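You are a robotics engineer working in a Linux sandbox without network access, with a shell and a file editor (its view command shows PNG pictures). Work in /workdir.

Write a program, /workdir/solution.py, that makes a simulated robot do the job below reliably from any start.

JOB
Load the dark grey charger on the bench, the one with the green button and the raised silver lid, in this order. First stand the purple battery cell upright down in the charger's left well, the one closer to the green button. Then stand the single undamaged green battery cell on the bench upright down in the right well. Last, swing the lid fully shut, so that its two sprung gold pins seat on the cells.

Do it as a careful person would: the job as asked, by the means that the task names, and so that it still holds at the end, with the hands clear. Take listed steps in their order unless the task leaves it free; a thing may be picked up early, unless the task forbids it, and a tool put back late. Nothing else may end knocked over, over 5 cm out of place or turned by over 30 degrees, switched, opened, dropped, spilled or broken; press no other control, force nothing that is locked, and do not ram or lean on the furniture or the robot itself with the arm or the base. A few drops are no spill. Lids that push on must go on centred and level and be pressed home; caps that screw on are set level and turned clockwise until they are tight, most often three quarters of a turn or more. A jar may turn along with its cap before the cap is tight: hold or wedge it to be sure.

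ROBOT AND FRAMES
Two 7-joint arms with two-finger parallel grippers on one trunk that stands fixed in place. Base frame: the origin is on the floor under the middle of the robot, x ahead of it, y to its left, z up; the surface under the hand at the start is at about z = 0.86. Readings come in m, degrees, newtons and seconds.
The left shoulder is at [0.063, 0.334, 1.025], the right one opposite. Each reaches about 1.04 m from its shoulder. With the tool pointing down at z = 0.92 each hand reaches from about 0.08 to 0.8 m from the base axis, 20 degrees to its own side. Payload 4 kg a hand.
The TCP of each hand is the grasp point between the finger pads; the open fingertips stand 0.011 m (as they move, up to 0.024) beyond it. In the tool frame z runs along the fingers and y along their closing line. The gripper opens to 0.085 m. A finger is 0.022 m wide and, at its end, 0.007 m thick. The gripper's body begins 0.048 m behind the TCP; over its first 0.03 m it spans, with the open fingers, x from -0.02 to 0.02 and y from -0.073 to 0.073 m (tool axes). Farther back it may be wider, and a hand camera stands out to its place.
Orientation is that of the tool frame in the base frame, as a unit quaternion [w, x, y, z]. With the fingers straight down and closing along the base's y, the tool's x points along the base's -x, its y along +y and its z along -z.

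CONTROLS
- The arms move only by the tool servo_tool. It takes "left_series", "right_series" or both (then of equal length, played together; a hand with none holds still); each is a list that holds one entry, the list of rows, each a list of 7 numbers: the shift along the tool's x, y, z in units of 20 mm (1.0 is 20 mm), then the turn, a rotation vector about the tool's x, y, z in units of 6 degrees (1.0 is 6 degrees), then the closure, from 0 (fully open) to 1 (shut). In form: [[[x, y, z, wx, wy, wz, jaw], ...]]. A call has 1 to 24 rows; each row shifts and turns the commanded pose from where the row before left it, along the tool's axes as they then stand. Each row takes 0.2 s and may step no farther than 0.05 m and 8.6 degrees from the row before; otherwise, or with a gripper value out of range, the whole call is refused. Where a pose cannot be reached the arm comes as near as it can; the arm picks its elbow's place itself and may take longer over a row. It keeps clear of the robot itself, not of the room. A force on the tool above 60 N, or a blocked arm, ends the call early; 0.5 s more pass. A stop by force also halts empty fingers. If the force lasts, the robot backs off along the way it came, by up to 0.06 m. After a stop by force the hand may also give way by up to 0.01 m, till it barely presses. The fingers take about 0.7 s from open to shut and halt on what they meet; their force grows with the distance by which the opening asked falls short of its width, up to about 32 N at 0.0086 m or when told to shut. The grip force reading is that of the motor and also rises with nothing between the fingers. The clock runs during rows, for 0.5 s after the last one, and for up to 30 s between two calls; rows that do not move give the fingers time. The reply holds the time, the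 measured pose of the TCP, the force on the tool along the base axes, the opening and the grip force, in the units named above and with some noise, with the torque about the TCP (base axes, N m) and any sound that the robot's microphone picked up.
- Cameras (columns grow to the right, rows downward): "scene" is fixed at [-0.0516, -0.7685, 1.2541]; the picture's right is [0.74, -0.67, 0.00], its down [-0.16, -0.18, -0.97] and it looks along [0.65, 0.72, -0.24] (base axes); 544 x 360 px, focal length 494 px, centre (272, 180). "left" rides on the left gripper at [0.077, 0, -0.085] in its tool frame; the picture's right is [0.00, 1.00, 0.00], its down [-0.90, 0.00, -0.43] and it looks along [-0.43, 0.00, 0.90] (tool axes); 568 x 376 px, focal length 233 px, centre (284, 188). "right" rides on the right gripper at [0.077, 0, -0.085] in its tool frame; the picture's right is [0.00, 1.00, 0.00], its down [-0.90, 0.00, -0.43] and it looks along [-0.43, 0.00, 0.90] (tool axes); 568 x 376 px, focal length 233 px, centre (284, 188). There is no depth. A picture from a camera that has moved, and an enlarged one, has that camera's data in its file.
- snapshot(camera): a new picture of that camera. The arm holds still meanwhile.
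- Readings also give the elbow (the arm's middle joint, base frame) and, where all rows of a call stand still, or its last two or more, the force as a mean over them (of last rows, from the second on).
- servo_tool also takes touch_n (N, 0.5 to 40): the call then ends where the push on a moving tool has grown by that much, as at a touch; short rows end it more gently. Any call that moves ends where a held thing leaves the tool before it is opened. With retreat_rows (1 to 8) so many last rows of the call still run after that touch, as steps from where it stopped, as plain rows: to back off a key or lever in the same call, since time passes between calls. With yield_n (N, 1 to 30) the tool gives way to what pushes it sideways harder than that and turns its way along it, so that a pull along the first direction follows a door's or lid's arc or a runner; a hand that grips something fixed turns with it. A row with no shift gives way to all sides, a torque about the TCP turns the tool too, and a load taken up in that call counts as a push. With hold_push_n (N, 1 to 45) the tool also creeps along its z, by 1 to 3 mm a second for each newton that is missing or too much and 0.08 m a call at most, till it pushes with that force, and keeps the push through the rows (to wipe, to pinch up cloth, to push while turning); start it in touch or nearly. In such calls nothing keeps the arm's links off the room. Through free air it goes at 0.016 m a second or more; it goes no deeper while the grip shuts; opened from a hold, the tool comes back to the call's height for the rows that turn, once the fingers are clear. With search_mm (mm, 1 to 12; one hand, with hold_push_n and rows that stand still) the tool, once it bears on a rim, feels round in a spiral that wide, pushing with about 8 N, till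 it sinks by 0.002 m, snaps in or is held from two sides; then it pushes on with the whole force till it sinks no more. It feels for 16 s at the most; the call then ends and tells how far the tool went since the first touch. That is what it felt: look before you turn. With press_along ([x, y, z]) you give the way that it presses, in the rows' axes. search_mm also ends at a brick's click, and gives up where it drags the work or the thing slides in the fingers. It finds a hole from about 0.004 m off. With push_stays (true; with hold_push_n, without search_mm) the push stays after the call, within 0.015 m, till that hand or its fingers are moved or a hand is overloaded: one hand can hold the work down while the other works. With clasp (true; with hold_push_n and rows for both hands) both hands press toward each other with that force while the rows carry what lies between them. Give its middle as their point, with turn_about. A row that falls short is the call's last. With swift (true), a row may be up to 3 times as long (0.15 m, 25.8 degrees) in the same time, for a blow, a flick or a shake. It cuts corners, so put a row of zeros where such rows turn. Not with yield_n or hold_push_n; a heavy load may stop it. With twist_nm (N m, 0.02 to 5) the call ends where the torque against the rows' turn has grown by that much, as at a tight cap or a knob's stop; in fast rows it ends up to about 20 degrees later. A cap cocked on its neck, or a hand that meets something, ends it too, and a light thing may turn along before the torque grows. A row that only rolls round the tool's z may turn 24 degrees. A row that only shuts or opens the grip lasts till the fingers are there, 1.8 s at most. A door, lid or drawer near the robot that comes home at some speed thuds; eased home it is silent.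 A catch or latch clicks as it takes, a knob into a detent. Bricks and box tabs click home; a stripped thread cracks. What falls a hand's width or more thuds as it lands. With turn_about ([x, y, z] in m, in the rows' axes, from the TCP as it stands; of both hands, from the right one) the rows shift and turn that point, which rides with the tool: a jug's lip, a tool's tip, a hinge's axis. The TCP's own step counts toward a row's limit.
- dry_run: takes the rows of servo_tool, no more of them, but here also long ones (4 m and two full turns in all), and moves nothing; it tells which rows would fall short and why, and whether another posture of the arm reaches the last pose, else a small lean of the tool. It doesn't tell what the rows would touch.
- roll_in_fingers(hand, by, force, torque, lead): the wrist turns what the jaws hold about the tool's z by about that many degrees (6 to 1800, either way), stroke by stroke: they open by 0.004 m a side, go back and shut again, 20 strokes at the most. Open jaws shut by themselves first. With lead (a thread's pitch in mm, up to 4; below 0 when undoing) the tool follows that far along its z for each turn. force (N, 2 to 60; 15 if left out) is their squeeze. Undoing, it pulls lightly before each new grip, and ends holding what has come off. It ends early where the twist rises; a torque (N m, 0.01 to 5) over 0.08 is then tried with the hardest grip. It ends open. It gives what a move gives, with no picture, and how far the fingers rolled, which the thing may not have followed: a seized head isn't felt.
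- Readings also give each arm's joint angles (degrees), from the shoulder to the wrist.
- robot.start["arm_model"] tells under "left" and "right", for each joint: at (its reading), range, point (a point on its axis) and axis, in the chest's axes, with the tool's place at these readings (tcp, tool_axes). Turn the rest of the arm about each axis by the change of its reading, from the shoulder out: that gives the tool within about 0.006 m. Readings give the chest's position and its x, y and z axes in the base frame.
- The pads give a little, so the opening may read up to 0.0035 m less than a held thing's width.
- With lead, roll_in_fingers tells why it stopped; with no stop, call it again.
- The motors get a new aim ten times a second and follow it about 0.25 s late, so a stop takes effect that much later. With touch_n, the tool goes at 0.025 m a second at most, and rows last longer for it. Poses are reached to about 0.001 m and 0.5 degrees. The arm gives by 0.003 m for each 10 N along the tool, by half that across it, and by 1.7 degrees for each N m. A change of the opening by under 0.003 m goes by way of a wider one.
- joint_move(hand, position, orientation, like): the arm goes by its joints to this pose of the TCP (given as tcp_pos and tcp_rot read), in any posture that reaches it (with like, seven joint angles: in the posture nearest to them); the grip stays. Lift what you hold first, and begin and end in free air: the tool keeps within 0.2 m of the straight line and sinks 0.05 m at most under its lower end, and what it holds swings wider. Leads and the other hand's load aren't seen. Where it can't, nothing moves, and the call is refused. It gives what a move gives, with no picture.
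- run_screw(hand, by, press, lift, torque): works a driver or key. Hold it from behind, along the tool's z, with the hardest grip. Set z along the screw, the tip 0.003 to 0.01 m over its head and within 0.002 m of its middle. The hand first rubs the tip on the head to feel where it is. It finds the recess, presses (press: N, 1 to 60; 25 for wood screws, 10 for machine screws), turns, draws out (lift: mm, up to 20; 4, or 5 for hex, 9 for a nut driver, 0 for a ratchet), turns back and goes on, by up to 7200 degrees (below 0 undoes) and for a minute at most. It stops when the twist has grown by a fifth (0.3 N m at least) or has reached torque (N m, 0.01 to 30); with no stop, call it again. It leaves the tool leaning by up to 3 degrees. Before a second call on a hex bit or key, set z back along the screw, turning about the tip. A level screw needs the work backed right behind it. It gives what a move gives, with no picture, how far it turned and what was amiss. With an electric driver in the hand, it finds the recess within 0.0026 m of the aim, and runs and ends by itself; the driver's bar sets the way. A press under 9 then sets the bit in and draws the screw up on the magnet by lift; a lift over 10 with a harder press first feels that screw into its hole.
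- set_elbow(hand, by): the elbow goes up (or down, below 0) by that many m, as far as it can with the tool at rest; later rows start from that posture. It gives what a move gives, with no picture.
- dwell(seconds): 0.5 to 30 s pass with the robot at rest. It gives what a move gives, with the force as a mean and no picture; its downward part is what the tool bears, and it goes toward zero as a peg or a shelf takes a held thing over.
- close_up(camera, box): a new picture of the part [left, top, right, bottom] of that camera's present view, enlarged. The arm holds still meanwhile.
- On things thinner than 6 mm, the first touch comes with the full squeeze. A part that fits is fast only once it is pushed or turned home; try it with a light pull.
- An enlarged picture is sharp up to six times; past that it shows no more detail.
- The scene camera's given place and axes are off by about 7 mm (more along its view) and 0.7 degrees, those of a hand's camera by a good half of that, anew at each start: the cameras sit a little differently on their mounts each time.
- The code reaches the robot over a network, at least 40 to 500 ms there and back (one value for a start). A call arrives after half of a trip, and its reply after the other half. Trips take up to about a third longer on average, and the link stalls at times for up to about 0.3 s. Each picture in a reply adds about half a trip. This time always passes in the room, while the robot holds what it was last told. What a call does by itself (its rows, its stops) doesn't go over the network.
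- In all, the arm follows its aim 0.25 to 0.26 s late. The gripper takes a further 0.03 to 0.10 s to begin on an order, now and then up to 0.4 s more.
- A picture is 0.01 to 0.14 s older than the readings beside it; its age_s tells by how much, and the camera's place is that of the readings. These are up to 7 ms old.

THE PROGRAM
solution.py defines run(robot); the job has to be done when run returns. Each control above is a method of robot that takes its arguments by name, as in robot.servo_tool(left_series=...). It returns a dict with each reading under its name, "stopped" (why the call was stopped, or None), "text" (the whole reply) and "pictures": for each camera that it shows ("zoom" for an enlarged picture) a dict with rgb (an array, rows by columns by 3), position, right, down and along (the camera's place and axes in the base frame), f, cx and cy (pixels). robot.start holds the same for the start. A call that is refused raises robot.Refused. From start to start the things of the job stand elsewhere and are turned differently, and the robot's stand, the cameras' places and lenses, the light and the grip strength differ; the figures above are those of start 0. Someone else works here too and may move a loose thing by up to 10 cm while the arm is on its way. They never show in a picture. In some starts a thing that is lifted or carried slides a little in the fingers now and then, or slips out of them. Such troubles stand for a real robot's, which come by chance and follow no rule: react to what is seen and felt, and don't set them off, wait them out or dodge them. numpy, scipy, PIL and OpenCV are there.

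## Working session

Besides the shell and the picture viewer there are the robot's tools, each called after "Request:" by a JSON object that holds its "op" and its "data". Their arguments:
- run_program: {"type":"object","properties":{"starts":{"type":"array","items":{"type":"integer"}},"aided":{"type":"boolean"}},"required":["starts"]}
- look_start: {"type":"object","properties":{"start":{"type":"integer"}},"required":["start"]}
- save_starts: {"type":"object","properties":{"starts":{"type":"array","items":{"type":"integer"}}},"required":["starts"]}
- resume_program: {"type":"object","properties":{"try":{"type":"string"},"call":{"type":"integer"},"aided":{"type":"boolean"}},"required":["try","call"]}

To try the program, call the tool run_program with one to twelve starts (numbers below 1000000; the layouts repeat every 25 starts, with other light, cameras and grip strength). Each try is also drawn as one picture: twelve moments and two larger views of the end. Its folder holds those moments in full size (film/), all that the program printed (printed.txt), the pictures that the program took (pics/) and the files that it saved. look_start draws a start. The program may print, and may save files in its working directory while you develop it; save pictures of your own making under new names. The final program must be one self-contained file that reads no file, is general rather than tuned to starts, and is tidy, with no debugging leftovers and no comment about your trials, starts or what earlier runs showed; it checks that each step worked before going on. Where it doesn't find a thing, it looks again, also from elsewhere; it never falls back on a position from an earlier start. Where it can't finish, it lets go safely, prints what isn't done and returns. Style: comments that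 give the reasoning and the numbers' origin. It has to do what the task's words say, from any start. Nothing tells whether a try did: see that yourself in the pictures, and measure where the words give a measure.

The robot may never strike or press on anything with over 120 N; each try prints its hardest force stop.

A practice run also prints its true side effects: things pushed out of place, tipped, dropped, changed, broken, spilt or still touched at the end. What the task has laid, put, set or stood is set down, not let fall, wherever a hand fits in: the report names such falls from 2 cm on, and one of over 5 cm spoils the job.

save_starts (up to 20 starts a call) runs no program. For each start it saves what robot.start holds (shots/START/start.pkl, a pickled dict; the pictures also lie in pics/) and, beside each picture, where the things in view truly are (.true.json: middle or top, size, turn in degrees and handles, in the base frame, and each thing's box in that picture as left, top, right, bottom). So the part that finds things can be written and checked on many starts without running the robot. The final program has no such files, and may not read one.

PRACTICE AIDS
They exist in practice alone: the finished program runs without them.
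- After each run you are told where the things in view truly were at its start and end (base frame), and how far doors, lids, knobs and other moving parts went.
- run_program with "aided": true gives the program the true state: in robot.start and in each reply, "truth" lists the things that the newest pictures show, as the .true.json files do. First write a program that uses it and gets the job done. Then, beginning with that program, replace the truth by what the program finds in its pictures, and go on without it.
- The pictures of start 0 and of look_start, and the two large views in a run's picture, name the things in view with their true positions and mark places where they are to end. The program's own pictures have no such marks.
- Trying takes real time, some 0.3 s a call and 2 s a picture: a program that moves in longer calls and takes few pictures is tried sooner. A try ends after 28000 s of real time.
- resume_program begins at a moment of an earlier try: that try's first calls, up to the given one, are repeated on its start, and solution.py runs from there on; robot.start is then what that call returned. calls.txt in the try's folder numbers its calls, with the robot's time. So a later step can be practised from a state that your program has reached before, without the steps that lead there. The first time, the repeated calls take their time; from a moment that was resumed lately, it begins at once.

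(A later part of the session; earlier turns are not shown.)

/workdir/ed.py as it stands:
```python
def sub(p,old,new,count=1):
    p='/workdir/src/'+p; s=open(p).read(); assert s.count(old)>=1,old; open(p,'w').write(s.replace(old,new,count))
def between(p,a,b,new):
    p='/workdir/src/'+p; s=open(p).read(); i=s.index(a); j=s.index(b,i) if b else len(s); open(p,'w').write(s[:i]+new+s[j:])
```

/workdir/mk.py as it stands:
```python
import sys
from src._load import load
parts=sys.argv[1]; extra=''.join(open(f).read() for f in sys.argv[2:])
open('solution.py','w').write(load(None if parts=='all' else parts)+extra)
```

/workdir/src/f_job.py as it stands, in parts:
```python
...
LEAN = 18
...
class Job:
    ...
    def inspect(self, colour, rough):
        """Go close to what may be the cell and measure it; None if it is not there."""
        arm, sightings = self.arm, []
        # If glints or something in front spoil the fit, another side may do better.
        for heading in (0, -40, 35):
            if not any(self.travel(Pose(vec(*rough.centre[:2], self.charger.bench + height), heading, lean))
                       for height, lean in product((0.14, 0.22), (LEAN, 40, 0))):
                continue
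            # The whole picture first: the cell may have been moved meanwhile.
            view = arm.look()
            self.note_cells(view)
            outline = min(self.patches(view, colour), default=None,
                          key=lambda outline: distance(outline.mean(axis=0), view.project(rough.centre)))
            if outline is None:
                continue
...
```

```bash
cd /workdir && python3 - <<'EOF'
from ed import *
sub('f_job.py',"product((0.14, 0.22), (LEAN, 40, 0))","product((0.14, 0.22), (LEAN, 40, 0, 55))")
EOF
python3 mk.py all; wc -l solution.py; awk 'length>110{print FILENAME": "FNR": "length}' solution.py; sed -n '/def patches/,/def swing_lid/p' src/f_job.py
```

```text
1231 solution.py
solution.py: 358: 112
solution.py: 665: 114
solution.py: 870: 113
solution.py: 893: 112
solution.py: 939: 113
    def patches(self, view, colour):
        """Outlines of this colour that are on this bench and no larger than a cell."""
        for outline in view.outlines(colour)[:4]:
            point = view.on_level(outline.mean(axis=0), self.charger.bench + 0.02)
            area = cv2.contourArea(outline) / view.scale(point) ** 2
            x, y, _ = self.charger.local(point)
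            # A cell covers 12 square centimetres from the side, and may be partly hidden.
            if 1e-4 < area < 3e-3 and -0.6 < x < 0.25 and -0.3 < y < 0.6:
                yield outline

    def note_cells(self, view):
        """Keep track of the loose cells that a picture shows, so as to stay clear of them."""
        for colour in Charger.WELLS.keys() - self.loaded:
            fits = [recognise(view, outline, self.charger) for outline in self.patches(view, colour)]
            if fits:
                self.cells[colour] = max(fits, key=lambda fit: fit[1])[0]

    def find_cell(self, colour):
        for view in self.lookouts():
            self.note_cells(view)
            for outline in self.patches(view, colour):
                rough, _ = recognise(view, outline, self.charger)
                cell = self.inspect(colour, rough)
                if cell:
                    self.cells[colour] = cell
                    return cell
        raise Setback(f"the {colour} cell is not to be seen")

    def inspect(self, colour, rough):
        """Go close to what may be the cell and measure it; None if it is not there."""
        arm, sightings = self.arm, []
        # If glints or something in front spoil the fit, another side may do better.
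        for heading in (0, -40, 35):
            if not any(self.travel(Pose(vec(*rough.centre[:2], self.charger.bench + height), heading, lean))
                       for height, lean in product((0.14, 0.22), (LEAN, 40, 0, 55))):
                continue
            # The whole picture first: the cell may have been moved meanwhile.
            view = arm.look()
            self.note_cells(view)
            outline = min(self.patches(view, colour), default=None,
                          key=lambda outline: distance(outline.mean(axis=0), view.project(rough.centre)))
            if outline is None:
                continue
            rough, _ = recognise(view, outline, self.charger)
            view = arm.zoom(rough.rims, 0.015)
            outline = outline_at(view, colour, rough)
            if len(outline) > 50:
                sightings.append((*recognise(view, outline, self.charger), view))
                if sightings[-1][1] > 0.75:
                    break
        cell, share, view = max(sightings, key=lambda sighting: sighting[1], default=(None, 0, None))
        if share < 0.6:
            return None
        if not cell.stands:
            return self.right_way_up(colour, cell)
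        # After a fall it may even stand on its head.
        end = np.sign(relief(view, cell))
        return cell if end == self.tops.setdefault(colour, end) else cell.reversed()

    def right_way_up(self, colour, cell):
        """Look at both ends of a fallen cell, and take for its top the one that was up before."""
        def likeness(way):
            self.go_home()
            beyond = way.top + 0.02 * way.axis
            if not any(self.travel(Pose(beyond + height * UP, in_range(way.to_foot + heading), lean))
                       for height, lean, heading in product((0.11, 0.18), (20, 0), (0, -35, 35))):
                return 0
            # One never seen standing is taken to have stood like the other, or flat end up.
            top = self.tops.setdefault(colour, min(self.tops.values(), default=-1))
            return top * relief(*self.look_again(colour, way, 0.02))

        self.cells[colour] = cell
        cell = max(cell, cell.reversed(), key=likeness)
        self.go_home()
        return cell

    def look_again(self, colour, cell, tolerance):
        """A new picture and the cell in it; a setback if it is no longer where it was."""
        view = self.arm.zoom(cell.rims, 0.015)
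        again, share = fit_cell(view, outline_at(view, colour, cell), [cell], vec(0.01, 0.01, 0, 0, 0, 10))
        if share < 0.5 or distance(again.centre, cell.centre) > tolerance:
            raise Setback(f"the {colour} cell is no longer where it was")
        return view, again

    # ................................................................ picking it up

    def low_grip(self, cell, along, heading, lean):
        """A grip on a fallen cell, this far toward its top and with a heading reckoned from its foot."""
        pose = Pose(cell.centre + along * cell.axis, in_range(cell.to_foot + heading), lean)
        # Draw back till the fingertips' lowest corner is 4 mm above what the cell lies on.
        reach = -0.024 * pose.rot[2, 2] + 0.011 * abs(pose.rot[2, 0])
        return pose.shifted((reach - Cell.RADIUS + 0.004) / pose.rot[2, 2] * pose.rot[:, 2])

    def raising(self, held, start, heading, step):
        """Poses that tilt a held cell upright about its foot, which skims the bench."""
        foot = held.carried_by(start).foot
        poses = []
        for pose in start.steps_to(Pose(start.pos, heading, held.upright_lean), 1, step):
            cell = held.carried_by(pose)
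            poses.append(pose.shifted(vec(*(foot - cell.foot)[:2], self.charger.bench + 0.004 - cell.lowest)))
        return poses

    def grips(self, colour, cell):
        """Poses to grip a cell in, the most useful first, each with the poses that stand it up."""
        if cell.stands:
            # Just below the top, the fingers cover 30 of the 37 mm that stay out of
            # the well. The higher grip is for a cell that stands against something.
            # One on its head has to be laid down first, which takes a strong lean.
            leans = (LEAN, 35, 50, 0) if cell.tilt < 90 else (50, 35)
            for depth, lean, heading in product((0.004, -0.007), leans, (0, -20, 20, -40, 40, -65, 65, -90, 90)):
                place = cell.centre + (Cell.LENGTH / 2 - depth) * UP
                yield Pose(place, in_range(self.charger.heading + heading), lean), []
            return
        # Only the very fingertips can get at a fallen cell, so it is stood up where it lies.
        # It is taken near its top with the tips leaning back toward its foot; a quarter turn
        # forward then leaves the hand above the bench, on a heading that the arm can reach.
        to_top = in_range(cell.to_foot + 180)
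        headings = sorted((to_top, 0, -45, -90, -135), key=lambda heading: abs(heading - to_top))
        for heading, lean in product(headings, (-35, -45, -55, -25)):
            grip = self.low_grip(cell, 0.02, 180, lean)
            held = cell.seen_from(grip)
            if self.is_clear(self.raising(held, grip, heading, 8), np.r_[hand_points(0.04), held.rims],
                             0.004, ignore=colour):
                yield grip, self.raising(held, grip, heading, 30)
        # The other grips serve to lay it where there is room for that; if they
        # are askew, the fingers turn the cell as they shut.
        for skew, along, lean, side in product((0, -25, 25), (0, 0.022, -0.022), (0, -30, 30, 45), (0, 180)):
            yield self.low_grip(cell, along, side + skew, lean), []

    def go_above(self, colour, cell):
        """Choose a grip that is clear of other things and in reach, and go 0.08 m above it."""
        def was_blocked(grip):
            return any(distance(grip.pos, old.pos) < 0.012 and distance(turn_between(grip.rot, old.rot), 0) < 25
                       for old in self.blocked)

        # Wide open where there is room, else with 5 mm to either side of the cell.
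        for opening, margin in ((0.045, 0.005), (0.028, 0.001))[bool(self.blocked):]:
            self.arm.set_gap(opening)
            shape = hand_points(opening)
            for grip, onward in self.grips(colour, cell):
                above = grip.shifted(0.08 * UP)
                if (not was_blocked(grip)
                        and self.is_clear(above.steps_to(grip, 0.015, 10), shape, margin, ignore=colour)
                        and self.travel(above, then=[grip, *onward])):
                    return grip, onward
        raise Setback(f"the fingers cannot get at the {colour} cell")

    def pick(self, colour, cell, grip):
        """From above a grip, go down and take hold of the cell."""
        arm = self.arm
        _, seen = self.look_again(colour, cell, 0.008)
        grip = grip.shifted(seen.centre - cell.centre)
        arm.move(grip.shifted(0.08 * UP))
        if not arm.move(grip, step=0.01, touch_n=4):
            self.blocked.append(grip)
            raise Setback(f"the hand met something beside the {colour} cell")
        arm.settle(grip, 0.0015)
        _, seen = self.look_again(colour, seen, 0.005)
        if not cell.stands:
            # The pads hold a lying cell only if they reach right down to the bench.
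            arm.set_gap(0.028)
            arm.nudge(-0.009 * UP, step=0.002, touch_n=2)
        seen = seen.seen_from(arm)
        arm.set_gap(0)
        if not Cell.GONE < arm.gap < 0.022:
            raise Setback(f"the fingers did not shut on the {colour} cell")
        self.held = seen.between_pads()
        del self.cells[colour]
        self.blocked.clear()

    def grip_has_changed(self, colour):
        """Look at the cell in the hand, and note its new pose if it has slid or turned."""
        arm = self.arm
        if arm.gap < Cell.GONE:
            raise Setback(f"the {colour} cell slipped out")
        before = self.held.carried_by(arm)
        view = arm.zoom(before.rims, 0.02)
        # The pads mirror the cell's colour.
        pads = [arm.pos + np.array(list(product((-0.011, 0.011), (0.0085 * side, 0.012 * side), (-0.03, 0.024))))
                @ arm.rot.T for side in (-1, 1)]
        outline = clear_of(view, outline_at(view, colour, before), *pads)
        # Between the pads it can only slide in their plane and turn about the closing line.
        guesses = [Cell(before.centre, turn(angle * arm.rot[:, 1]) @ before.axis) for angle in (0, -35, 35)]
        now, share = fit_cell(view, outline, guesses, vec(0.006, 0.0005, 0.006, 0.5, 25, 0.5), arm.rot)
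        # The pose known from the bench is the better one. A good fit here is right to 2 mm
        # across the line of sight and to 5 degrees, so only more than that counts.
        ends = distance(*(view.project(np.array([cell.foot, cell.top])) for cell in (before, now)))
        slid = ends.max() > 0.0025 * view.scale(now.centre)
        turned = now.axis @ before.axis < np.cos(np.radians(8))
        if share < 0.6 or not (slid or turned):
            return False
        self.held = now.seen_from(arm).between_pads()
        return True

    # .............................................................. setting it down

    def upright_at(self, foot, heading):
        """The pose in which the held cell stands upright with its foot there."""
        pose = Pose(foot, heading, self.held.upright_lean)
        return pose.shifted(-pose.rot @ self.held.foot)

    def let_go(self, colour, opening):
        self.cells[colour], self.held = self.held.carried_by(self.arm), None
        self.arm.set_gap(opening)
        self.arm.nudge(0.09 * UP, step=0.02)

    def go_near_well(self, colour, seated):
        """Carry the held cell to where its slow way to the well begins; returns that way's corners."""
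        # The foot 35 mm above the mouth leaves the fingertips 10 mm above the post.
        over, low = (seated.shifted((Charger.WELL_DEPTH + lift) * UP) for lift in (0.035, 0.008))
        hand = hand_points(WELL_OPENING)
        if self.is_clear(over.steps_to(seated, 0.01, 10), hand, 0.002):
            # What falls on the charger may lodge where no finger fits, so the cell comes in
            # low, from in front and from its own side; only if that is barred, from above.
            side = np.sign(Charger.WELLS[colour][1])
            for offset in (vec(-0.09, 0.03 * side, 0.005), vec(0, 0, 0.055)):
                near = over.shifted(self.charger.axes @ offset)
                if (self.is_clear(near.steps_to(over, 0.01, 10), np.r_[hand, self.held.rims], 0.005)
                        and self.travel(near, then=[over, seated])):
                    return over, low
        raise Setback(f"the {colour} cell needs another grip")

    def insert(self, colour):
        """Stand the held cell in its well."""
        arm, charger = self.arm, self.charger
        for _ in range(4):
            seated = self.upright_at(charger.mouth(colour) - charger.WELL_DEPTH * UP, charger.heading)
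            over, low = self.go_near_well(colour, seated)
            if self.grip_has_changed(colour):
                continue
            if not arm.follow(arm.aim.steps_to(over, 0.01, 7) + over.steps_to(low, 0.01, 7), touch_n=3):
                raise Setback(f"the {colour} cell did not get to its well")
            arm.settle(low, 0.0008)
            if not self.grip_has_changed(colour):
                break
        else:
            raise Setback(f"the {colour} cell keeps moving in the fingers")

        def short_by():
            return arm.pos[2] - seated.pos[2]

        # Aim 6 mm past the floor, so that the move ends by touch.
        arm.nudge(-(short_by() + 0.006) * UP, step=0.003, touch_n=3)
        if short_by() > 0.004 and arm.gap > Cell.GONE:
            # It bears on the rim: the well leaves only a millimetre of play.
            arm.follow([arm.aim] * 5, hold_push_n=5, search_mm=5, press_along=(-UP @ arm.rot).tolist())
            arm.aim_here()
        # Two thirds in, the well guides it the rest of the way.
        if short_by() > 0.009:
            raise Setback(f"the {colour} cell did not go into its well")
        self.let_go(colour, WELL_OPENING)

    def lying_at(self, spot, heading):
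        """The pose in which the held cell lies there, or as near above as the fingers allow."""
        lean = self.held.upright_lean
        pose = Pose(spot + Cell.RADIUS * UP, heading, lean - np.copysign(90, lean))
        pose = pose.shifted(-pose.rot @ self.held.centre)
        return pose.not_below(spot[2] + 0.003 - (hand_points(0.04) @ pose.rot[2]).min())

    def go_above_bare_bench(self):
        """Hold the cell 0.055 m above a free place, upright if the hand allows it."""
        lean = self.held.upright_lean
        # A heading of -45 degrees runs round the shoulder, so the wrist can lean either
        # way along it. A cell laid down with its top that way can be stood up next.
        ways = [(self.upright_at, 0 if lean > -30 else 180), (self.lying_at, 0 if lean > 0 else 180)]
        # Leaning far back, the camera would see the upright cell only end on.
        for (pose_at, side), heading, spot in product(ways if lean > -30 else ways[::-1], (-45, -15, -75),
                                                      bare_spots(self.survey, self.charger)):
            pose = pose_at(spot, in_range(heading + side))
            if (self.is_clear([pose], hand_points(0.04), 0.01)
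                    and self.travel(pose.shifted(0.055 * UP), then=[pose.shifted(-0.01 * UP)])):
                return
        raise Setback("there is no room to set the cell down")

    def lower_onto_bench(self, colour):
        # Aim 15 mm past the bench, so that the move ends by touch.
        height = self.held.carried_by(self.arm).lowest - self.charger.bench
        self.arm.nudge(-(height + 0.015) * UP, step=0.004, touch_n=3)
        self.let_go(colour, 0.04)

    def stand_up(self, colour, heading):
        """Stand the fallen cell, which the fingers have just taken, on its foot."""
        for _ in range(3):
            if not self.arm.follow(self.raising(self.held, self.arm.aim, heading, 6)):
                raise Setback(f"the {colour} cell did not come upright")
            if not self.grip_has_changed(colour):
                break
        self.lower_onto_bench(colour)

    def put_down(self, colour):
        """Set the held cell down on a free part of the bench, to be gripped anew."""
        # If no better place can be had, it goes down right where it is, by touch.
        with suppress(Setback):
            for _ in range(3):
                self.go_above_bare_bench()
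                if not self.grip_has_changed(colour):
                    break
        if self.arm.gap > Cell.GONE:
            self.lower_onto_bench(colour)

    def free_hand(self, colour):
        """Set down what the hand still holds, and lift it clear."""
        arm = self.arm
        if self.held and arm.gap > Cell.GONE:
            self.put_down(colour)
        if self.held:
            # It has slipped out. Till it is seen again, it is taken to stand where it fell.
            below = self.held.carried_by(arm).centre
            self.cells[colour] = Cell(vec(*below[:2], self.charger.bench + Cell.LENGTH / 2))
            self.held = None
        arm.set_gap(max(arm.gap + 0.008, WELL_OPENING))
        arm.move(arm.aim.not_below(self.charger.bench + 0.14), step=0.02)

    def is_seated(self, colour):
        """Look from above whether the cell stands at the bottom of its well."""
        charger = self.charger
        seated = Cell(charger.mouth(colour) + (Cell.LENGTH / 2 - charger.WELL_DEPTH) * UP)
        self.travel_to_any((charger.pose(charger.WELLS[colour] + height * UP, 0, LEAN)
                            for height in (0.123, 0.16)), "above the wells")
        view = self.arm.zoom(seated.rims, 0.015)
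        mouth = charger.mouth(colour) + charger.MOUTH_RADIUS * Cell.RING
        outline = clear_of(view, outline_at(view, colour, seated), mouth)
        cell, share = fit_cell(view, outline, [seated], vec(0.0005, 0.0005, 0.01, 1, 1, 0))
        if share < 0.5 or distance(cell.top, seated.top) > 0.005:
            self.loaded.discard(colour)
            return False
        self.cells[colour] = seated
        self.loaded.add(colour)
        return True

    def load(self, colour):
        """Get a cell into its well, by way of the bench as often as its grip needs it."""
        for _ in range(12):
            try:
                cell = self.find_cell(colour)
                grip, onward = self.go_above(colour, cell)
                self.pick(colour, cell, grip)
                if onward:
                    self.stand_up(colour, onward[-1].heading)
                else:
                    self.insert(colour)
            except Setback as setback:
                print(f"Trying again: {setback}.")
                self.free_hand(colour)
            # Even a cell that has slipped out near its well may have dropped into it.
            cell = self.cells.get(colour)
            if cell and distance(cell.centre, self.charger.mouth(colour)) < 0.06 and self.is_seated(colour):
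                return
        raise Setback(f"the {colour} cell could not be loaded")

    def load_both(self):
        """Purple, then green; the lid may follow only when both are seen in their wells."""
        for _ in range(3):
            for colour in Charger.WELLS:
                if colour not in self.loaded:
                    self.load(colour)
            if all([self.is_seated(colour) for colour in Charger.WELLS]):
                return
        raise Setback("the cells do not stay in their wells")

    # ............................................................. shutting the lid

    def swing_lid(self, angle):
```

```bash
cd /workdir && wc -l solution.py && awk 'length>110{print FILENAME": "FNR": "length}' solution.py && sed -n 1,330p solution.py
```

```text
1231 solution.py
solution.py: 358: 112
solution.py: 665: 114
solution.py: 870: 113
solution.py: 893: 112
solution.py: 939: 113
"""Load the charger: purple cell left, green cell right, then shut the lid.

The right arm does all the work, guided by the camera on its hand. Lengths are
in m, angles in degrees, forces in N, places in the base frame unless said.
"""

from contextlib import suppress
from functools import cached_property
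from itertools import product
from typing import NamedTuple

import cv2
import numpy as np
from scipy.optimize import least_squares
from scipy.spatial.transform import Rotation

UP = np.array([0.0, 0.0, 1.0])
BENCH_GUESS = 0.86      # from the task's text; the pictures of the charger refine it


class Setback(Exception):
    """A step has not worked; the text says what was amiss."""


def vec(*values):
    return np.array(values, float)


def unit(vector):
    return vector / np.linalg.norm(vector, axis=-1, keepdims=True)


def distance(first, second):
    return np.linalg.norm(first - second, axis=-1)


def ring(count):
    """Level unit vectors, evenly spread round the circle."""
    angles = np.linspace(0, 2 * np.pi, count, endpoint=False)
    return np.c_[np.cos(angles), np.sin(angles), np.zeros(count)]


def turn(rotation_vector):
    return cv2.Rodrigues(np.radians(rotation_vector))[0]


def turn_between(first, second):
    """The rotation vector, in the axes of `first`, that leads to `second`."""
    return Rotation.from_matrix(first.T @ second).as_rotvec(degrees=True)


def angle_of(across, along):
    return np.degrees(np.arctan2(across, along))


# ----------------------------------------------------------------------- pictures

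# Hue range and least saturation of the coloured things, once the picture is
# balanced so that the bench is grey. Their hues then lie near 266, 86, 132 and
# 40; the bounds run about half way to the next colour at the bench.
COLOURS = {"purple": (243, 305, 0.15), "green": (66, 112, 0.15),
           "button": (115, 165, 0.3), "gold": (22, 60, 0.3)}


class View:
    """A picture with its camera.

    `mount` corrects the camera's place and axes, `cast` its colours.
    """

    def __init__(self, picture, mount=np.zeros(6), cast=np.ones(3)):
        self.picture, self.rgb, self.cast = picture, picture["rgb"], cast
        axes = np.array([picture["right"], picture["down"], picture["along"]]).T
        self.origin = picture["position"] + axes @ mount[:3]
        self.axes = axes @ turn(mount[3:])
        self.focal = picture["f"]
        # Pixel n covers the picture coordinates from n to n + 1.
        self.centre = vec(picture["cx"], picture["cy"]) - 0.5
        self.size = vec(self.rgb.shape[1], self.rgb.shape[0])

    @cached_property
    def balanced(self):
        return cv2.GaussianBlur((self.rgb / self.cast / 255).astype(np.float32), (0, 0), 0.7)

    @cached_property
    def grey(self):
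        return self.balanced.mean(axis=2)

    def project(self, points):
        local = (points - self.origin) @ self.axes
        return self.centre + self.focal * local[..., :2] / np.maximum(local[..., 2:], 1e-3)

    def shows(self, points):
        pixels = self.project(points)
        return ((pixels > 1) & (pixels < self.size - 2)).all(axis=-1)

    def on_level(self, pixels, height):
        """Where the pixels' rays meet the level plane at this height."""
        rays = (pixels - self.centre) / self.focal @ self.axes[:, :2].T + self.axes[:, 2]
        return self.origin + rays * (height - self.origin[2]) / rays[..., 2:]

    def scale(self, point):
        """Pixels per metre at a point."""
        return self.focal / max((point - self.origin) @ self.axes[:, 2], 1e-3)

    def sample(self, image, points):
        """The image's values at a two-dimensional array of points in space."""
        return cv2.remap(image, self.project(points).astype(np.float32), None, cv2.INTER_LINEAR,
                         borderMode=cv2.BORDER_REPLICATE)

    def outlines(self, colour):
        """The outlines, in pixels, of the patches of this colour; the largest first."""
        low, high, least = COLOURS[colour]
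        hue, saturation, value = cv2.split(cv2.cvtColor(self.balanced, cv2.COLOR_RGB2HSV))
        chroma = saturation * value * ((hue > low) & (hue < high))
        # Near black the hue is only grain. A blurred edge lies where the chroma
        # has fallen to half, whatever the brightness behind it.
        floor = np.maximum(0.04, cv2.dilate(chroma, np.ones((5, 5))) / 2)
        mask = ((saturation > least) & (chroma > floor)).astype(np.uint8)
        mask = cv2.morphologyEx(mask, cv2.MORPH_OPEN, np.ones((3, 3)))
        found, _ = cv2.findContours(mask, cv2.RETR_EXTERNAL, cv2.CHAIN_APPROX_NONE)
        return [outline[:, 0] for outline in sorted(found, key=cv2.contourArea, reverse=True)]


def colour_cast(rgb):
    """The bench's colour in a picture from above: the brighter pixels of its near half."""
    pixels = rgb[:len(rgb) // 2].reshape(-1, 3) + 1.0
    bright = pixels[pixels.mean(axis=1) >= np.median(pixels.mean(axis=1))]
    return np.median(bright / bright.mean(axis=1, keepdims=True), axis=0)


def hull_distance(corners, pixels):
    """How far each pixel lies outside (negative: inside) the convex hull of the corners."""
    hull = corners[cv2.convexHull(corners.astype(np.float32), returnPoints=False)[:, 0]]
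    normals = unit((np.roll(hull, -1, axis=0) - hull) @ [[0, -1], [1, 0]])
    return (pixels @ normals.T - (hull * normals).sum(axis=1)).max(axis=1)


def drawn_taut(outline):
    """Points all round an outline's convex hull, about a pixel apart."""
    hull = cv2.convexHull(outline.astype(np.int32))[:, 0]
    return np.concatenate([np.linspace(start, end, max(1, round(distance(start, end))), endpoint=False)
                           for start, end in zip(hull, np.roll(hull, -1, axis=0))])


def clear_of(view, outline, *shapes):
    """The part of an outline that does not lie on these shapes, given by their corners."""
    for corners in shapes:
        margin = 0.0005 * view.scale(corners.mean(axis=0))
        outline = outline[hull_distance(view.project(corners), outline) > margin]
    return outline


# --------------------------------------------------------------------------- arms

class Pose(NamedTuple):
    """The tool pointing down, with its tips leaning toward the heading.

    The camera is behind. The closing line is across the heading, and level
    but for `roll`, which only measured poses have.
    """

    pos: np.ndarray
    heading: float
    lean: float
    roll: float = 0.0

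    @property
    def rot(self):
        return turn(self.heading * UP) @ turn([self.roll, 0, 0]) @ turn([0, 180 - self.lean, 0])

    def shifted(self, shift):
        return self._replace(pos=self.pos + shift)

    def not_below(self, height):
        return self.shifted(max(0, height - self.pos[2]) * UP)

    def steps_to(self, goal, length, angle):
        """Evenly spaced poses up to the goal, no farther apart than this."""
        spin = distance(vec(*goal[1:]), vec(*self[1:]))
        count = int(max(distance(goal.pos, self.pos) / length, spin / angle)) + 1
        return [Pose(*(old + (new - old) * step / count for old, new in zip(self, goal)))
                for step in range(1, count + 1)]


def in_range(heading):
    """The same heading as the wrist gets to it from 0: it turns far only to the right."""
    return (heading + 290) % 360 - 290


class Arm:
    """One arm with its camera. `pos` and `rot` are measured, `aim` is commanded."""

    OPEN = 0.085

    def __init__(self, robot, side):
        self.robot, self.side = robot, side
        self.closure = 0.0
        self.mount, self.cast = np.zeros(6), np.ones(3)
        self.aim = Pose(np.zeros(3), 0, 0)
        self.read(robot.start)
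        self.aim_here()
        # The camera in the tool's axes, to tell beforehand what it will show.
        picture = dict(robot.start["pictures"][side])
        picture["position"] = picture["position"] - self.pos
        self.camera = picture | {key: self.rot.T @ picture[key]
                                 for key in ("position", "right", "down", "along")}

    def call(self, control, **arguments):
        try:
            return getattr(self.robot, control)(**arguments)
        except self.robot.Refused as refusal:
            raise Setback(f"{control} was refused ({refusal})") from refusal

    def read(self, reply):
        self.rot = Rotation.from_quat(np.roll(reply[self.side + "_tcp_rot"], -1)).as_matrix()
        self.pos = np.array(reply[self.side + "_tcp_pos"])
        self.gap = reply[self.side + "_finger_gap"]

    def aim_here(self):
        """Reckon further rows from where the tool really is."""
        heading = angle_of(-self.rot[0, 1], self.rot[1, 1])
        heading += 360 * round((self.aim.heading - heading) / 360)
        self.aim = Pose(self.pos, heading, angle_of(-self.rot[2, 0], -self.rot[2, 2]),
                        np.degrees(np.arcsin(self.rot[2, 1])))

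    def series(self, poses):
        """A row to each pose, in the tool's units of 20 mm and 6 degrees."""
        rows = [[*(old.rot.T @ (new.pos - old.pos) / 0.02).tolist(),
                 *(turn_between(old.rot, new.rot) / 6).tolist(), self.closure]
                for old, new in zip([self.aim, *poses], poses)]
        return {self.side + "_series": [rows]}

    def reaches(self, poses):
        reply = self.call("dry_run", **self.series(poses))
        return "fall short" not in reply["text"]

    def follow(self, poses, **options):
        """Go through the poses, 24 to a call. False if a call ended early."""
        for first in range(0, len(poses), 24):
            part = poses[first:first + 24]
            reply = self.call("servo_tool", **self.series(part), **options)
            self.read(reply)
            self.aim = part[-1]
            if reply["stopped"] or "out of reach" in reply["text"]:
                self.aim_here()
                return False
        return True

    def move(self, goal, step=0.035, **options):
        """A straight move; a row may be 0.05 m and 8.6 degrees at most."""
        return self.follow(self.aim.steps_to(goal, step, 7), **options)

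    def nudge(self, shift, **options):
        return self.move(self.aim.shifted(shift), **options)

    def settle(self, goal, tolerance):
        """Take out the few millimetres by which the joints stick short of their aim."""
        for _ in range(4):
            self.aim_here()
            error = goal.pos - self.pos
            if np.linalg.norm(error) < tolerance and np.linalg.norm(turn_between(self.rot, goal.rot)) < 1:
                break
            self.move(goal.shifted(-0.2 * error))

    def set_gap(self, gap):
        """Ask the fingers for an opening; 0 is the full squeeze."""
        closure = float(np.clip(1 - gap / self.OPEN, 0, 1))
        if closure != self.closure:
            self.closure = closure
            self.follow([self.aim])

    def swing(self, goal, posture):
        """Go by the joints, into the posture nearest to the given angles."""
        orientation = np.roll(Rotation.from_matrix(goal.rot).as_quat(), 1)
        try:
            self.read(self.call("joint_move", hand=self.side, position=goal.pos.tolist(),
                                orientation=orientation.tolist(), like=posture))
        except Setback:
            # The posture only gives the joints more room; the pose is what matters.
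            self.move(goal)
        self.aim = goal
        self.aim_here()

    def look(self):
        picture = self.call("snapshot", camera=self.side)["pictures"][self.side]
        return View(picture, self.mount, self.cast)

    def zoom(self, points, margin):
        """An enlarged picture of these points and a margin round them."""
        view = View(self.camera, self.mount)
        points = (points - self.pos) @ self.rot
        pixels, border = view.project(points), margin * view.scale(points.mean(axis=0))
        low = np.clip(pixels.min(axis=0) - border, 0, view.size - 40)
        high = np.clip(pixels.max(axis=0) + border, low + 40, view.size)
        reply = self.call("close_up", camera=self.side, box=[int(edge) for edge in (*low, *high)])
        return View(reply["pictures"]["zoom"], self.mount, self.cast)


def hand_points(gap):
    """Points all through the hand, in tool axes.

    Each box is one half of a part; the sizes are from the task's text and
    from side views of the hand.
    """
    pad = gap / 2
    boxes = [((-0.011, pad, -0.015), (0.011, pad + 0.014, 0.024)),      # finger
             ((-0.014, pad, -0.045), (0.014, pad + 0.035, -0.015)),     # its links
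             ((-0.020, 0, -0.095), (0.020, 0.070, -0.045)),             # palm and knuckles
             ((-0.052, 0, -0.095), (0.090, 0.020, -0.081)),             # plug and camera
             ((-0.052, 0, -0.120), (0.101, 0.020, -0.100)),
             ((-0.045, 0, -0.300), (0.045, 0.045, -0.100)),             # wrist
             ((0.035, 0, -0.175), (0.082, 0.050, -0.130))]              # its bracket
    half = np.array([point for box in boxes for point in product(
        *(np.linspace(low, high, int((high - low) / 0.012) + 2) for low, high in zip(*box)))])
    return np.r_[half, half * [1, -1, 1]]


# -------------------------------------------------------------------- the charger

class Charger:
    """Where the charger stands, and its shape as measured on the device.

    Its frame has the origin midway between the mouths of the two wells, x
    toward the lid's hinge, y toward the button and z up.
    """

    WELLS = {"purple": vec(0, 0.020, 0), "green": vec(0, -0.020, 0)}
    MOUTH_RADIUS, WELL_DEPTH, ABOVE_BENCH = 0.011, 0.028, 0.040
    BUTTON = vec(-0.025, 0.109, 0.008)
```

```bash
cd /workdir && sed -n 330,760p solution.py
```

```text
    BUTTON = vec(-0.025, 0.109, 0.008)
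    HINGE = vec(0.074, 0, 0.051)
    # Points of the lid: from the hinge along the plate, sideways, out of its upper face.
    PINS = np.array([(0.074, side, -0.011) for side in (-0.020, 0.020)])
    LID_GRIP, LID_HANDLE, LID_WIDTH = vec(0.094, 0, 0.015), vec(0.094, 0, 0.037), 0.070
    # Boxes that the hand stays out of, as their lowest and highest corners.
    SOLIDS = [((-0.024, -0.043, -0.04), (0.024, 0.043, 0.000)),     # block with the wells
              ((-0.044, -0.008, -0.04), (-0.029, 0.008, 0.060)),    # post of the lid's catch
              ((-0.040, 0.051, -0.04), (0.068, 0.133, 0.000)),      # control box
              ((-0.040, 0.094, 0.00), (-0.010, 0.124, 0.012)),      # button
              ((0.012, 0.082, 0.00), (0.052, 0.110, 0.028)),        # mode switch
              ((0.066, -0.045, -0.04), (0.150, 0.133, 0.045)),      # housing
              ((0.065, -0.037, 0.04), (0.135, 0.037, 0.160)),       # raised lid
              ((0.220, -1.000, -0.04), (1.000, 1.000, 1.000)),      # behind the bench
              ((-1.000, -1.000, -0.04), (1.000, -0.330, 0.200))]    # beside the bench

    def __init__(self, origin, heading):
        self.origin, self.heading, self.axes = origin, heading, turn(heading * UP)
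        self.bench = origin[2] - self.ABOVE_BENCH

    def place(self, points):
        return self.origin + points @ self.axes.T

    def local(self, points):
        return (points - self.origin) @ self.axes

    def clearance(self, points, loose=()):
        """The least distance of the points from the solids and from boxes round the loose things."""
        boxes = self.SOLIDS + [(corners.min(axis=0), corners.max(axis=0)) for corners in map(self.local, loose)]
        points = self.local(points)
        return min(distance(points, np.clip(points, low, high)).min() for low, high in boxes)

    def pose(self, point, heading, lean):
        return Pose(self.place(np.array(point)), self.heading + heading, lean)

    def mouth(self, colour):
        return self.place(self.WELLS[colour])

    def mouths(self):
        return np.array([self.mouth(colour) for colour in self.WELLS])

    def on_lid(self, points, angle):
        """Where points of the lid are when it stands open by this angle."""
        return self.place(self.HINGE + (points * [-1, 1, 1]) @ turn([0, angle, 0]).T)


def find_buttons(view):
    """The places of the green patches that have the size of the 21 mm button."""
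    height = BENCH_GUESS + Charger.ABOVE_BENCH + Charger.BUTTON[2]
    for outline in view.outlines("button"):
        point = view.on_level(outline.mean(axis=0), height)
        width = 2 * np.sqrt(cv2.contourArea(outline) / np.pi) / view.scale(point)
        if 0.011 < width < 0.03:
            yield point


def charger_with(button, heading):
    return Charger(button - turn(heading * UP) @ Charger.BUTTON, heading)


def match_wells(view, guess):
    """Slide the pair of mouths up to 12 mm: the best contrast (0 to 1) and its charger."""
    steps = np.arange(-0.012, 0.0121, 0.001)
    shifts = np.array(list(product(steps, steps, [0])))

    def brightness(radius):
        points = (guess.mouths()[:, None] + radius * ring(16)).reshape(-1, 3)
        return view.sample(view.grey, shifts[:, None] + points)

    inside, outside = (brightness(guess.MOUTH_RADIUS + side) for side in (-0.0025, 0.0025))
    # A round hole is darker inside nearly all the way round, a straight edge
    # only on one side; so the weaker spokes count, but for those the post hides.
    contrast = np.sort((outside - inside) / (outside + inside + 0.03))[:, 4:20].mean(axis=1)
    return contrast.max(), Charger(guess.origin + shifts[contrast.argmax()], guess.heading)


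def mouth_edges(view, charger):
    """For each well, the pixels where its black mouth meets the grey block."""
    radii = charger.MOUTH_RADIUS + np.linspace(-0.003, 0.003, 61)
    edges = []
    for mouth in charger.mouths():
        points = mouth + ring(60)[:, None] * radii[:, None]
        profiles = view.sample(view.grey, points)
        inner, outer = profiles[:, :8].mean(axis=1), profiles[:, -8:].mean(axis=1)
        # Spokes that run into the silver post are far brighter than the block.
        block = np.percentile(outer, 30)
        clean = (inner < 0.4 * block) & (outer > 0.6 * block) & (profiles.max(axis=1) < 1.4 * block)
        dark = (profiles < (inner + outer)[:, None] / 2).sum(axis=1).clip(0, len(radii) - 1)
        pixels = view.project(points[np.arange(len(points)), dark])
        edges.append(pixels[clean & view.shows(points[:, -1])])
    return edges


def fit_charger(sightings, guess):
    """The charger and the camera's mount that best explain the edges in all pictures.

    `sightings` pairs each picture with its mouth_edges. Returns the charger,
    the mount and the median misfit.
    """
    def unpack(values):
        return Charger(guess.origin + values[:3] / 1000, guess.heading + values[3]), mount_of(values)

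    def mount_of(values):
        # Values of 1 stand for the mount's usual errors, 4 mm and 0.4 degrees.
        return values[4:10] * np.repeat([0.004, 0.4], 3)

    def misfits(values):
        charger, mount = unpack(values)
        radius = charger.MOUTH_RADIUS + values[10] / 1000
        return np.concatenate([distance(View(picture, mount).on_level(pixels, mouth[2]), mouth) - radius
                               for picture, edges in sightings
                               for mouth, pixels in zip(charger.mouths(), edges)])

    # An edge is good to about 0.3 mm.
    values = least_squares(lambda values: np.r_[misfits(values) / 0.0003, values[4:10]],
                           np.zeros(11), loss="soft_l1").x
    return *unpack(values), np.median(np.abs(misfits(values)))


def lid_angle(view, charger):
    """How far the lid is open, by its two gold pins; None if they do not show."""
    spots = np.array([outline.mean(axis=0) for outline in view.outlines("gold")])
    if len(spots) < 2:
        return None

    def misfit(angle):
        pins = view.project(charger.on_lid(charger.PINS, angle))
        return distance(pins[:, None], spots).min(axis=1).max()

    angle = min(range(45, 126), key=misfit)
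    return angle if misfit(angle) < 0.004 * view.scale(charger.on_lid(charger.PINS[0], angle)) else None


# ---------------------------------------------------------------------- the cells

class Cell:
    """An 18650 cell: its middle, and its axis from the foot to the top."""

    RADIUS, LENGTH = 0.0091, 0.065
    BEVEL = 0.0007      # rounding of the sleeve at the ends
    DISC = 0.0066       # radius of the bare metal on the ends
    GONE = 0.014        # on a cell the fingers read 18 mm; under this they are empty
    RING = ring(32)

    def __init__(self, centre, axis=UP):
        self.centre, self.axis = centre, axis
        self.foot, self.top = (centre + end * self.LENGTH * axis for end in (-0.5, 0.5))
        self.tilt = angle_of(np.hypot(*axis[:2]), axis[2])
        self.stands = not 10 < self.tilt < 170
        self.to_foot = angle_of(-axis[1], -axis[0])
        across = unit(np.cross(axis, np.eye(3)[np.abs(axis).argmin()]))
        self.spokes = self.RING @ np.array([across, np.cross(axis, across), axis])
        self.rims = np.concatenate([
            centre + end * (self.LENGTH / 2 - back) * axis + (self.RADIUS - self.BEVEL + back) * self.spokes
            for end in (-1, 1) for back in (0, self.BEVEL)])
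        self.lowest = self.rims[:, 2].min()

    @property
    def upright_lean(self):
        """For a cell in the tool's axes: the lean of the tool at which it stands upright."""
        return angle_of(-self.axis[0], -self.axis[2])

    def reversed(self):
        return Cell(self.centre, -self.axis)

    def seen_from(self, tool):
        """This cell in the axes of a tool (an arm or a pose)."""
        return Cell((self.centre - tool.pos) @ tool.rot, self.axis @ tool.rot)

    def between_pads(self):
        """This cell, given in the tool's axes, as the shut fingers centre it."""
        return Cell(self.centre * [1, 0, 1], unit(self.axis * [1, 0, 1]))

    def carried_by(self, tool):
        """This cell, given in the tool's axes, in the base frame."""
        return Cell(tool.pos + tool.rot @ self.centre, tool.rot @ self.axis)


def outline_misfit(view, outline, cell):
    """Distance in m from each point of a patch's outline to the nearest edge of the cell.

    On an end that faces the camera, the colour stops at the metal disc or,
    where the sleeve shines, already at the rim.
    """
    distances = [hull_distance(view.project(cell.rims), outline)]
    for end, outward in ((cell.top, cell.axis), (cell.foot, -cell.axis)):
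        if (view.origin - end) @ outward > 0.001:
            distances += [-hull_distance(view.project(end + radius * cell.spokes), outline)
                          for radius in (cell.RADIUS, cell.DISC)]
    nearest = np.choose(np.abs(distances).argmin(axis=0), distances)
    # The outline runs through the middles of the patch's last pixels.
    return (nearest + 0.5) / view.scale(cell.centre)


def fit_cell(view, outline, guesses, spread, axes=np.eye(3)):
    """The cell that best explains an outline, and the share of the outline that fits it.

    `spread` tells how far the cell may differ from a guess: three shifts and
    three turns along and about `axes`.
    """
    if len(outline) < 15:
        return guesses[0], 0.0
    sample = outline[::len(outline) // 150 + 1]
    # An edge is good to about a pixel, and to 0.5 mm at best.
    grain = max(0.0005, 0.9 / view.scale(guesses[0].centre))

    def moved(guess, values):
        change = values * spread
        return Cell(guess.centre + axes @ change[:3], turn(axes @ change[3:]) @ guess.axis)

    def residuals(values, guess, tolerance):
        # Errors far beyond the tolerance, at glints and hidden parts, count less and less.
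        errors = outline_misfit(view, sample, moved(guess, values)) / tolerance
        return np.r_[np.sign(errors) * np.sqrt(np.log1p(errors ** 2)), values]

    def refine(guess):
        values = np.zeros(6)
        for tolerance in (0.005, 0.0015 + grain / 2, grain):
            result = least_squares(residuals, values, args=(guess, tolerance), method="lm",
                                   ftol=1e-4, max_nfev=150)
            values = result.x
        return result.cost, moved(guess, values)

    _, cell = min(map(refine, guesses), key=lambda fit: fit[0])
    way_round = cv2.arcLength(cv2.convexHull(view.project(cell.rims).astype(np.float32)), True)
    # A glint bites into the patch: its outline gets longer than the way round
    # the cell, which is no misfit, and its convex hull may be the truer one.
    return cell, min(1.0, max(np.sum(np.abs(outline_misfit(view, line, cell)) < 1.4 * grain)
                              / min(len(line), way_round) for line in (outline, drawn_taut(outline))))


def outline_at(view, colour, cell):
    """The outlines of all patches of this colour on the cell's place; a glint may part them."""
    corners = view.project(cell.rims)
    return np.concatenate([np.zeros((0, 2), int), *(outline for outline in view.outlines(colour)
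                                                    if hull_distance(corners, outline).min() < 0)])


def recognise(view, outline, charger):
    """The cell behind an outline, and how well it fits (0 to 1).

    One picture tells the distance only to some 4 mm, so the cell is taken to
    stand or lie on the bench unless a pose on the charger fits clearly better.
    """
    upright = view.on_level(outline.mean(axis=0), charger.bench + Cell.LENGTH / 2)
    flat = view.on_level(outline, charger.bench + Cell.RADIUS)
    along = np.linalg.svd(flat - flat.mean(axis=0), full_matrices=False)[2][0]
    fits = [fit_cell(view, outline, [Cell(upright)], vec(0.05, 0.05, 0, 0, 0, 0)),
            fit_cell(view, outline, [Cell(flat.mean(axis=0), along)], vec(0.05, 0.05, 0, 0, 0, 60))]
    resting = max(fits, key=lambda fit: fit[1])
    if resting[1] > 0.75:
        return resting
    cell, share = fit_cell(view, outline, [cell for cell, _ in fits], np.repeat([0.03, 40], 3))
    borne = charger.clearance(cell.rims) < 0.012 and -0.005 < cell.lowest - charger.bench < 0.09
    if borne and share > resting[1] + 0.15:
        return cell if cell.tilt < 90 else cell.reversed(), share
    return resting


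def relief(view, cell):
    """Which end the cell's top is: below 0 for the flat one, above 0 for the one with the + button.

    The button's edge is a ring of 3.3 mm radius. Spokes that cross it vary by
    0.2 of their brightness or more, those on the flat end by under 0.03.
    """
    grey = view.sample(view.grey, cell.top + cell.spokes[:, None] * np.linspace(0.001, 0.0047, 20)[:, None])
    slope = np.linspace(grey[:, 0], grey[:, -1], 20, axis=1)
    return np.median(np.ptp(grey - slope, axis=1)) / (grey.mean() + 0.01) - 0.1


def bare_spots(view, charger):
    """Places on the bench in front of the charger, the one with most room first."""
    step = 0.005
    grid = np.meshgrid(np.arange(-0.38, -0.02, step), np.arange(-0.2, 0.22, step), [-charger.ABOVE_BENCH])
    points = charger.place(np.concatenate(grid, axis=2))
    colours = view.sample(view.balanced, points)
    grey = colours.mean(axis=2)
    # Bare bench is colourless and evenly bright, but for soft shadows.
    bare = (np.ptp(colours, axis=2) < 0.2 * grey) & (np.abs(grey / np.median(grey) - 1) < 0.3)
    bare = np.pad(bare & view.shows(points), 1).astype(np.uint8)
    room = step * cv2.distanceTransform(bare, cv2.DIST_L2, 5)[1:-1, 1:-1]
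    points, room = points[::8, ::8].reshape(-1, 3), room[::8, ::8].ravel()
    # Beyond 0.12 m more room is of no use; then the arm's easy middle reach decides.
    score = np.minimum(room, 0.12) - 0.1 * distance(points[:, :2], vec(0.5, -0.15))
    return [points[index] for index in np.argsort(-score)[:5] if room[index] > 0.03]


# ------------------------------------------------------------------------ the job

# Lean of the tool on an upright cell: enough to keep the wrist off the raised
# lid and within reach, little enough to keep the fingers off the post.
LEAN = 18

# Opened this far at a well, the fingers stay 4 mm off the cell in the other one.
WELL_OPENING = 0.026

# From here the camera shows nearly all of the bench, and with these joint
# angles (elbow up and out) the wrist can turn any way on its way down.
HOME, HOME_POSTURE = Pose(vec(0.36, -0.08, 1.17), 0, LEAN), [24, 2, -28, 84, 15, 83, 128]

# The other lookouts show its near edge, its sides and what the fingers or the charger hide.
LOOKOUTS = [HOME, Pose(vec(0.33, -0.20, 1.15), 0, -5), Pose(vec(0.42, 0.06, 1.15), 20, 5),
            Pose(vec(0.52, -0.25, 1.15), -40, 5), Pose(vec(0.58, -0.08, 1.15), 0, 0)]

# Poses in the charger's frame to measure the wells from. The first also shows
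# the button and the lid. They differ in distance, lean and heading, which
# tells an error of the camera's mount from a shift of the charger.
WELL_VIEWS = [((-0.04, 0, 0.19), 0, 18), ((0, 0, 0.085), 0, 18), ((-0.03, 0, 0.10), 0, 35),
              ((-0.05, -0.04, 0.10), -70, 5), ((-0.02, -0.03, 0.11), -45, 12)]

# Poses in the charger's frame that show the underside of the raised lid.
LID_VIEWS = [((-0.04, 0, 0.19), 0, 18), ((-0.08, 0, 0.19), 0, 45), ((-0.06, -0.04, 0.20), 20, 30)]


class Job:
    def __init__(self, robot):
        self.robot = robot
        self.arm = Arm(robot, "right")
        self.charger = None
        self.survey = None      # the last picture of the bench from a lookout
        self.cells = {}         # the cells that are not in the hand, as last seen
        self.tops = {}          # the sign of the relief of each cell's upper end, as first seen
        self.blocked = []       # grips on the way to which the hand met something
        self.loaded = set()     # the colours of those that sit in their wells
        self.held = None        # the cell in the hand, in tool axes
        self.lid = "raised"     # then "lowered", then "shut"

    # ................................................................. getting about

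    def is_clear(self, poses, shape, margin, height=0.001, ignore=None):
        """Whether a shape, in tool axes, stays this far off things and above the bench."""
        points = np.concatenate([pose.pos + shape @ pose.rot.T for pose in poses])
        if self.charger is None:
            return points[:, 2].min() > BENCH_GUESS + height
        cells = [cell.rims for colour, cell in self.cells.items() if colour != ignore]
        return points[:, 2].min() > self.charger.bench + height and self.charger.clearance(points, cells) > margin

    def travel(self, goal, then=()):
        """Go to a pose by the lowest way that is clear: up, across, down.

        Nothing moves, and the answer is False, if the arm cannot get there or
        on through the poses `then`.
        """
        arm = self.arm
        shape, margin = hand_points(arm.gap), 0.012
        if self.held:
            # A held cell gets more room, since it may slide on the way.
            shape, margin = np.r_[shape, self.held.rims, [self.held.centre]], 0.025
        if not self.is_clear([goal], shape, 0.008):
            return False
        for height in np.arange(min(arm.aim.pos[2], goal.pos[2]), 1.3, 0.015):
            first, last = arm.aim.not_below(height), goal.not_below(height)
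            # Across it goes higher than a standing cell, the tallest loose thing here.
            if self.is_clear([first, *first.steps_to(last, 0.02, 10)], shape, margin, Cell.LENGTH + 0.01):
                break
        if not arm.reaches([first, *first.steps_to(last, 0.1, 30), goal, *then]):
            return False
        for corner in (first, last, goal):
            if (corner is last or distance(corner.pos, arm.aim.pos) > 0.001) and not arm.move(corner):
                lost = self.held and arm.gap < Cell.GONE
                raise Setback("the cell slipped out" if lost else "the hand was stopped on its way")
        arm.settle(goal, 0.003)
        return True

    def travel_to_any(self, goals, what):
        for goal in goals:
            if self.travel(goal):
                return
        raise Setback(f"the arm cannot get {what}")

    def go_home(self):
        """Back over the middle of the bench, with the joints unwound."""
        # Straight moves get the hand up into free air, where the joints can do the rest.
        with suppress(Setback):
            self.travel(HOME)
        if self.arm.pos[2] < HOME.pos[2] - 0.01:
            self.arm.move(self.arm.aim.not_below(HOME.pos[2]))
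        self.arm.swing(HOME, HOME_POSTURE)

    def lookouts(self):
        """Pictures of the bench from one lookout after the other."""
        self.go_home()
        self.arm.set_gap(Arm.OPEN)
        for pose in LOOKOUTS:
            if pose is HOME or self.travel(pose):
                self.survey = self.arm.look()
                yield self.survey

    def get_ready(self):
        """Park the left arm aside, and bring the right one over the bench, elbow up."""
        Arm(self.robot, "left").swing(Pose(vec(0.33, 0.47, 1.18), 60, 0), [-20, 0, 0, 80, 0, 95, 145])
        self.arm.swing(HOME, HOME_POSTURE)
        self.arm.cast = colour_cast(self.arm.look().rgb)

    # ........................................................... finding the charger

    def find_charger(self):
        for view in self.lookouts():
            for button in find_buttons(view):
                self.charger = None
                if self.travel(charger_with(button, 0).pose(*WELL_VIEWS[0])) and self.measure_charger():
                    return
        raise Setback("the charger is not to be seen")

    def measure_charger(self):
        """From above a green button: find the wells beside it, and calibrate the camera on them."""
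        view = self.arm.look()
        # The button is to the left of the wells, so the charger faces the robot.
        matches = [match_wells(view, charger_with(button, heading))
                   for button in find_buttons(view) for heading in range(-60, 61, 3)]
        contrast, self.charger = max(matches, key=lambda match: match[0], default=(0, None))
        # The wells give 0.6 to 0.8, other dark things no more than 0.3.
        if contrast < 0.4:
            return False
        sightings = []
        for pose in WELL_VIEWS:
            if len(sightings) < 4 and self.travel(self.charger.pose(*pose)):
                view = self.arm.zoom(self.charger.mouths(), 0.028)
                contrast, match = match_wells(view, self.charger)
                if contrast > 0.4:
                    sightings.append((view.picture, mouth_edges(view, match)))
        if len(sightings) < 3:
            return False
        charger, mount, misfit = fit_charger(sightings, self.charger)
        if not misfit < 0.0003:
            return False
        self.charger, self.arm.mount = charger, mount
        return True

    # ................................................................ finding a cell
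```

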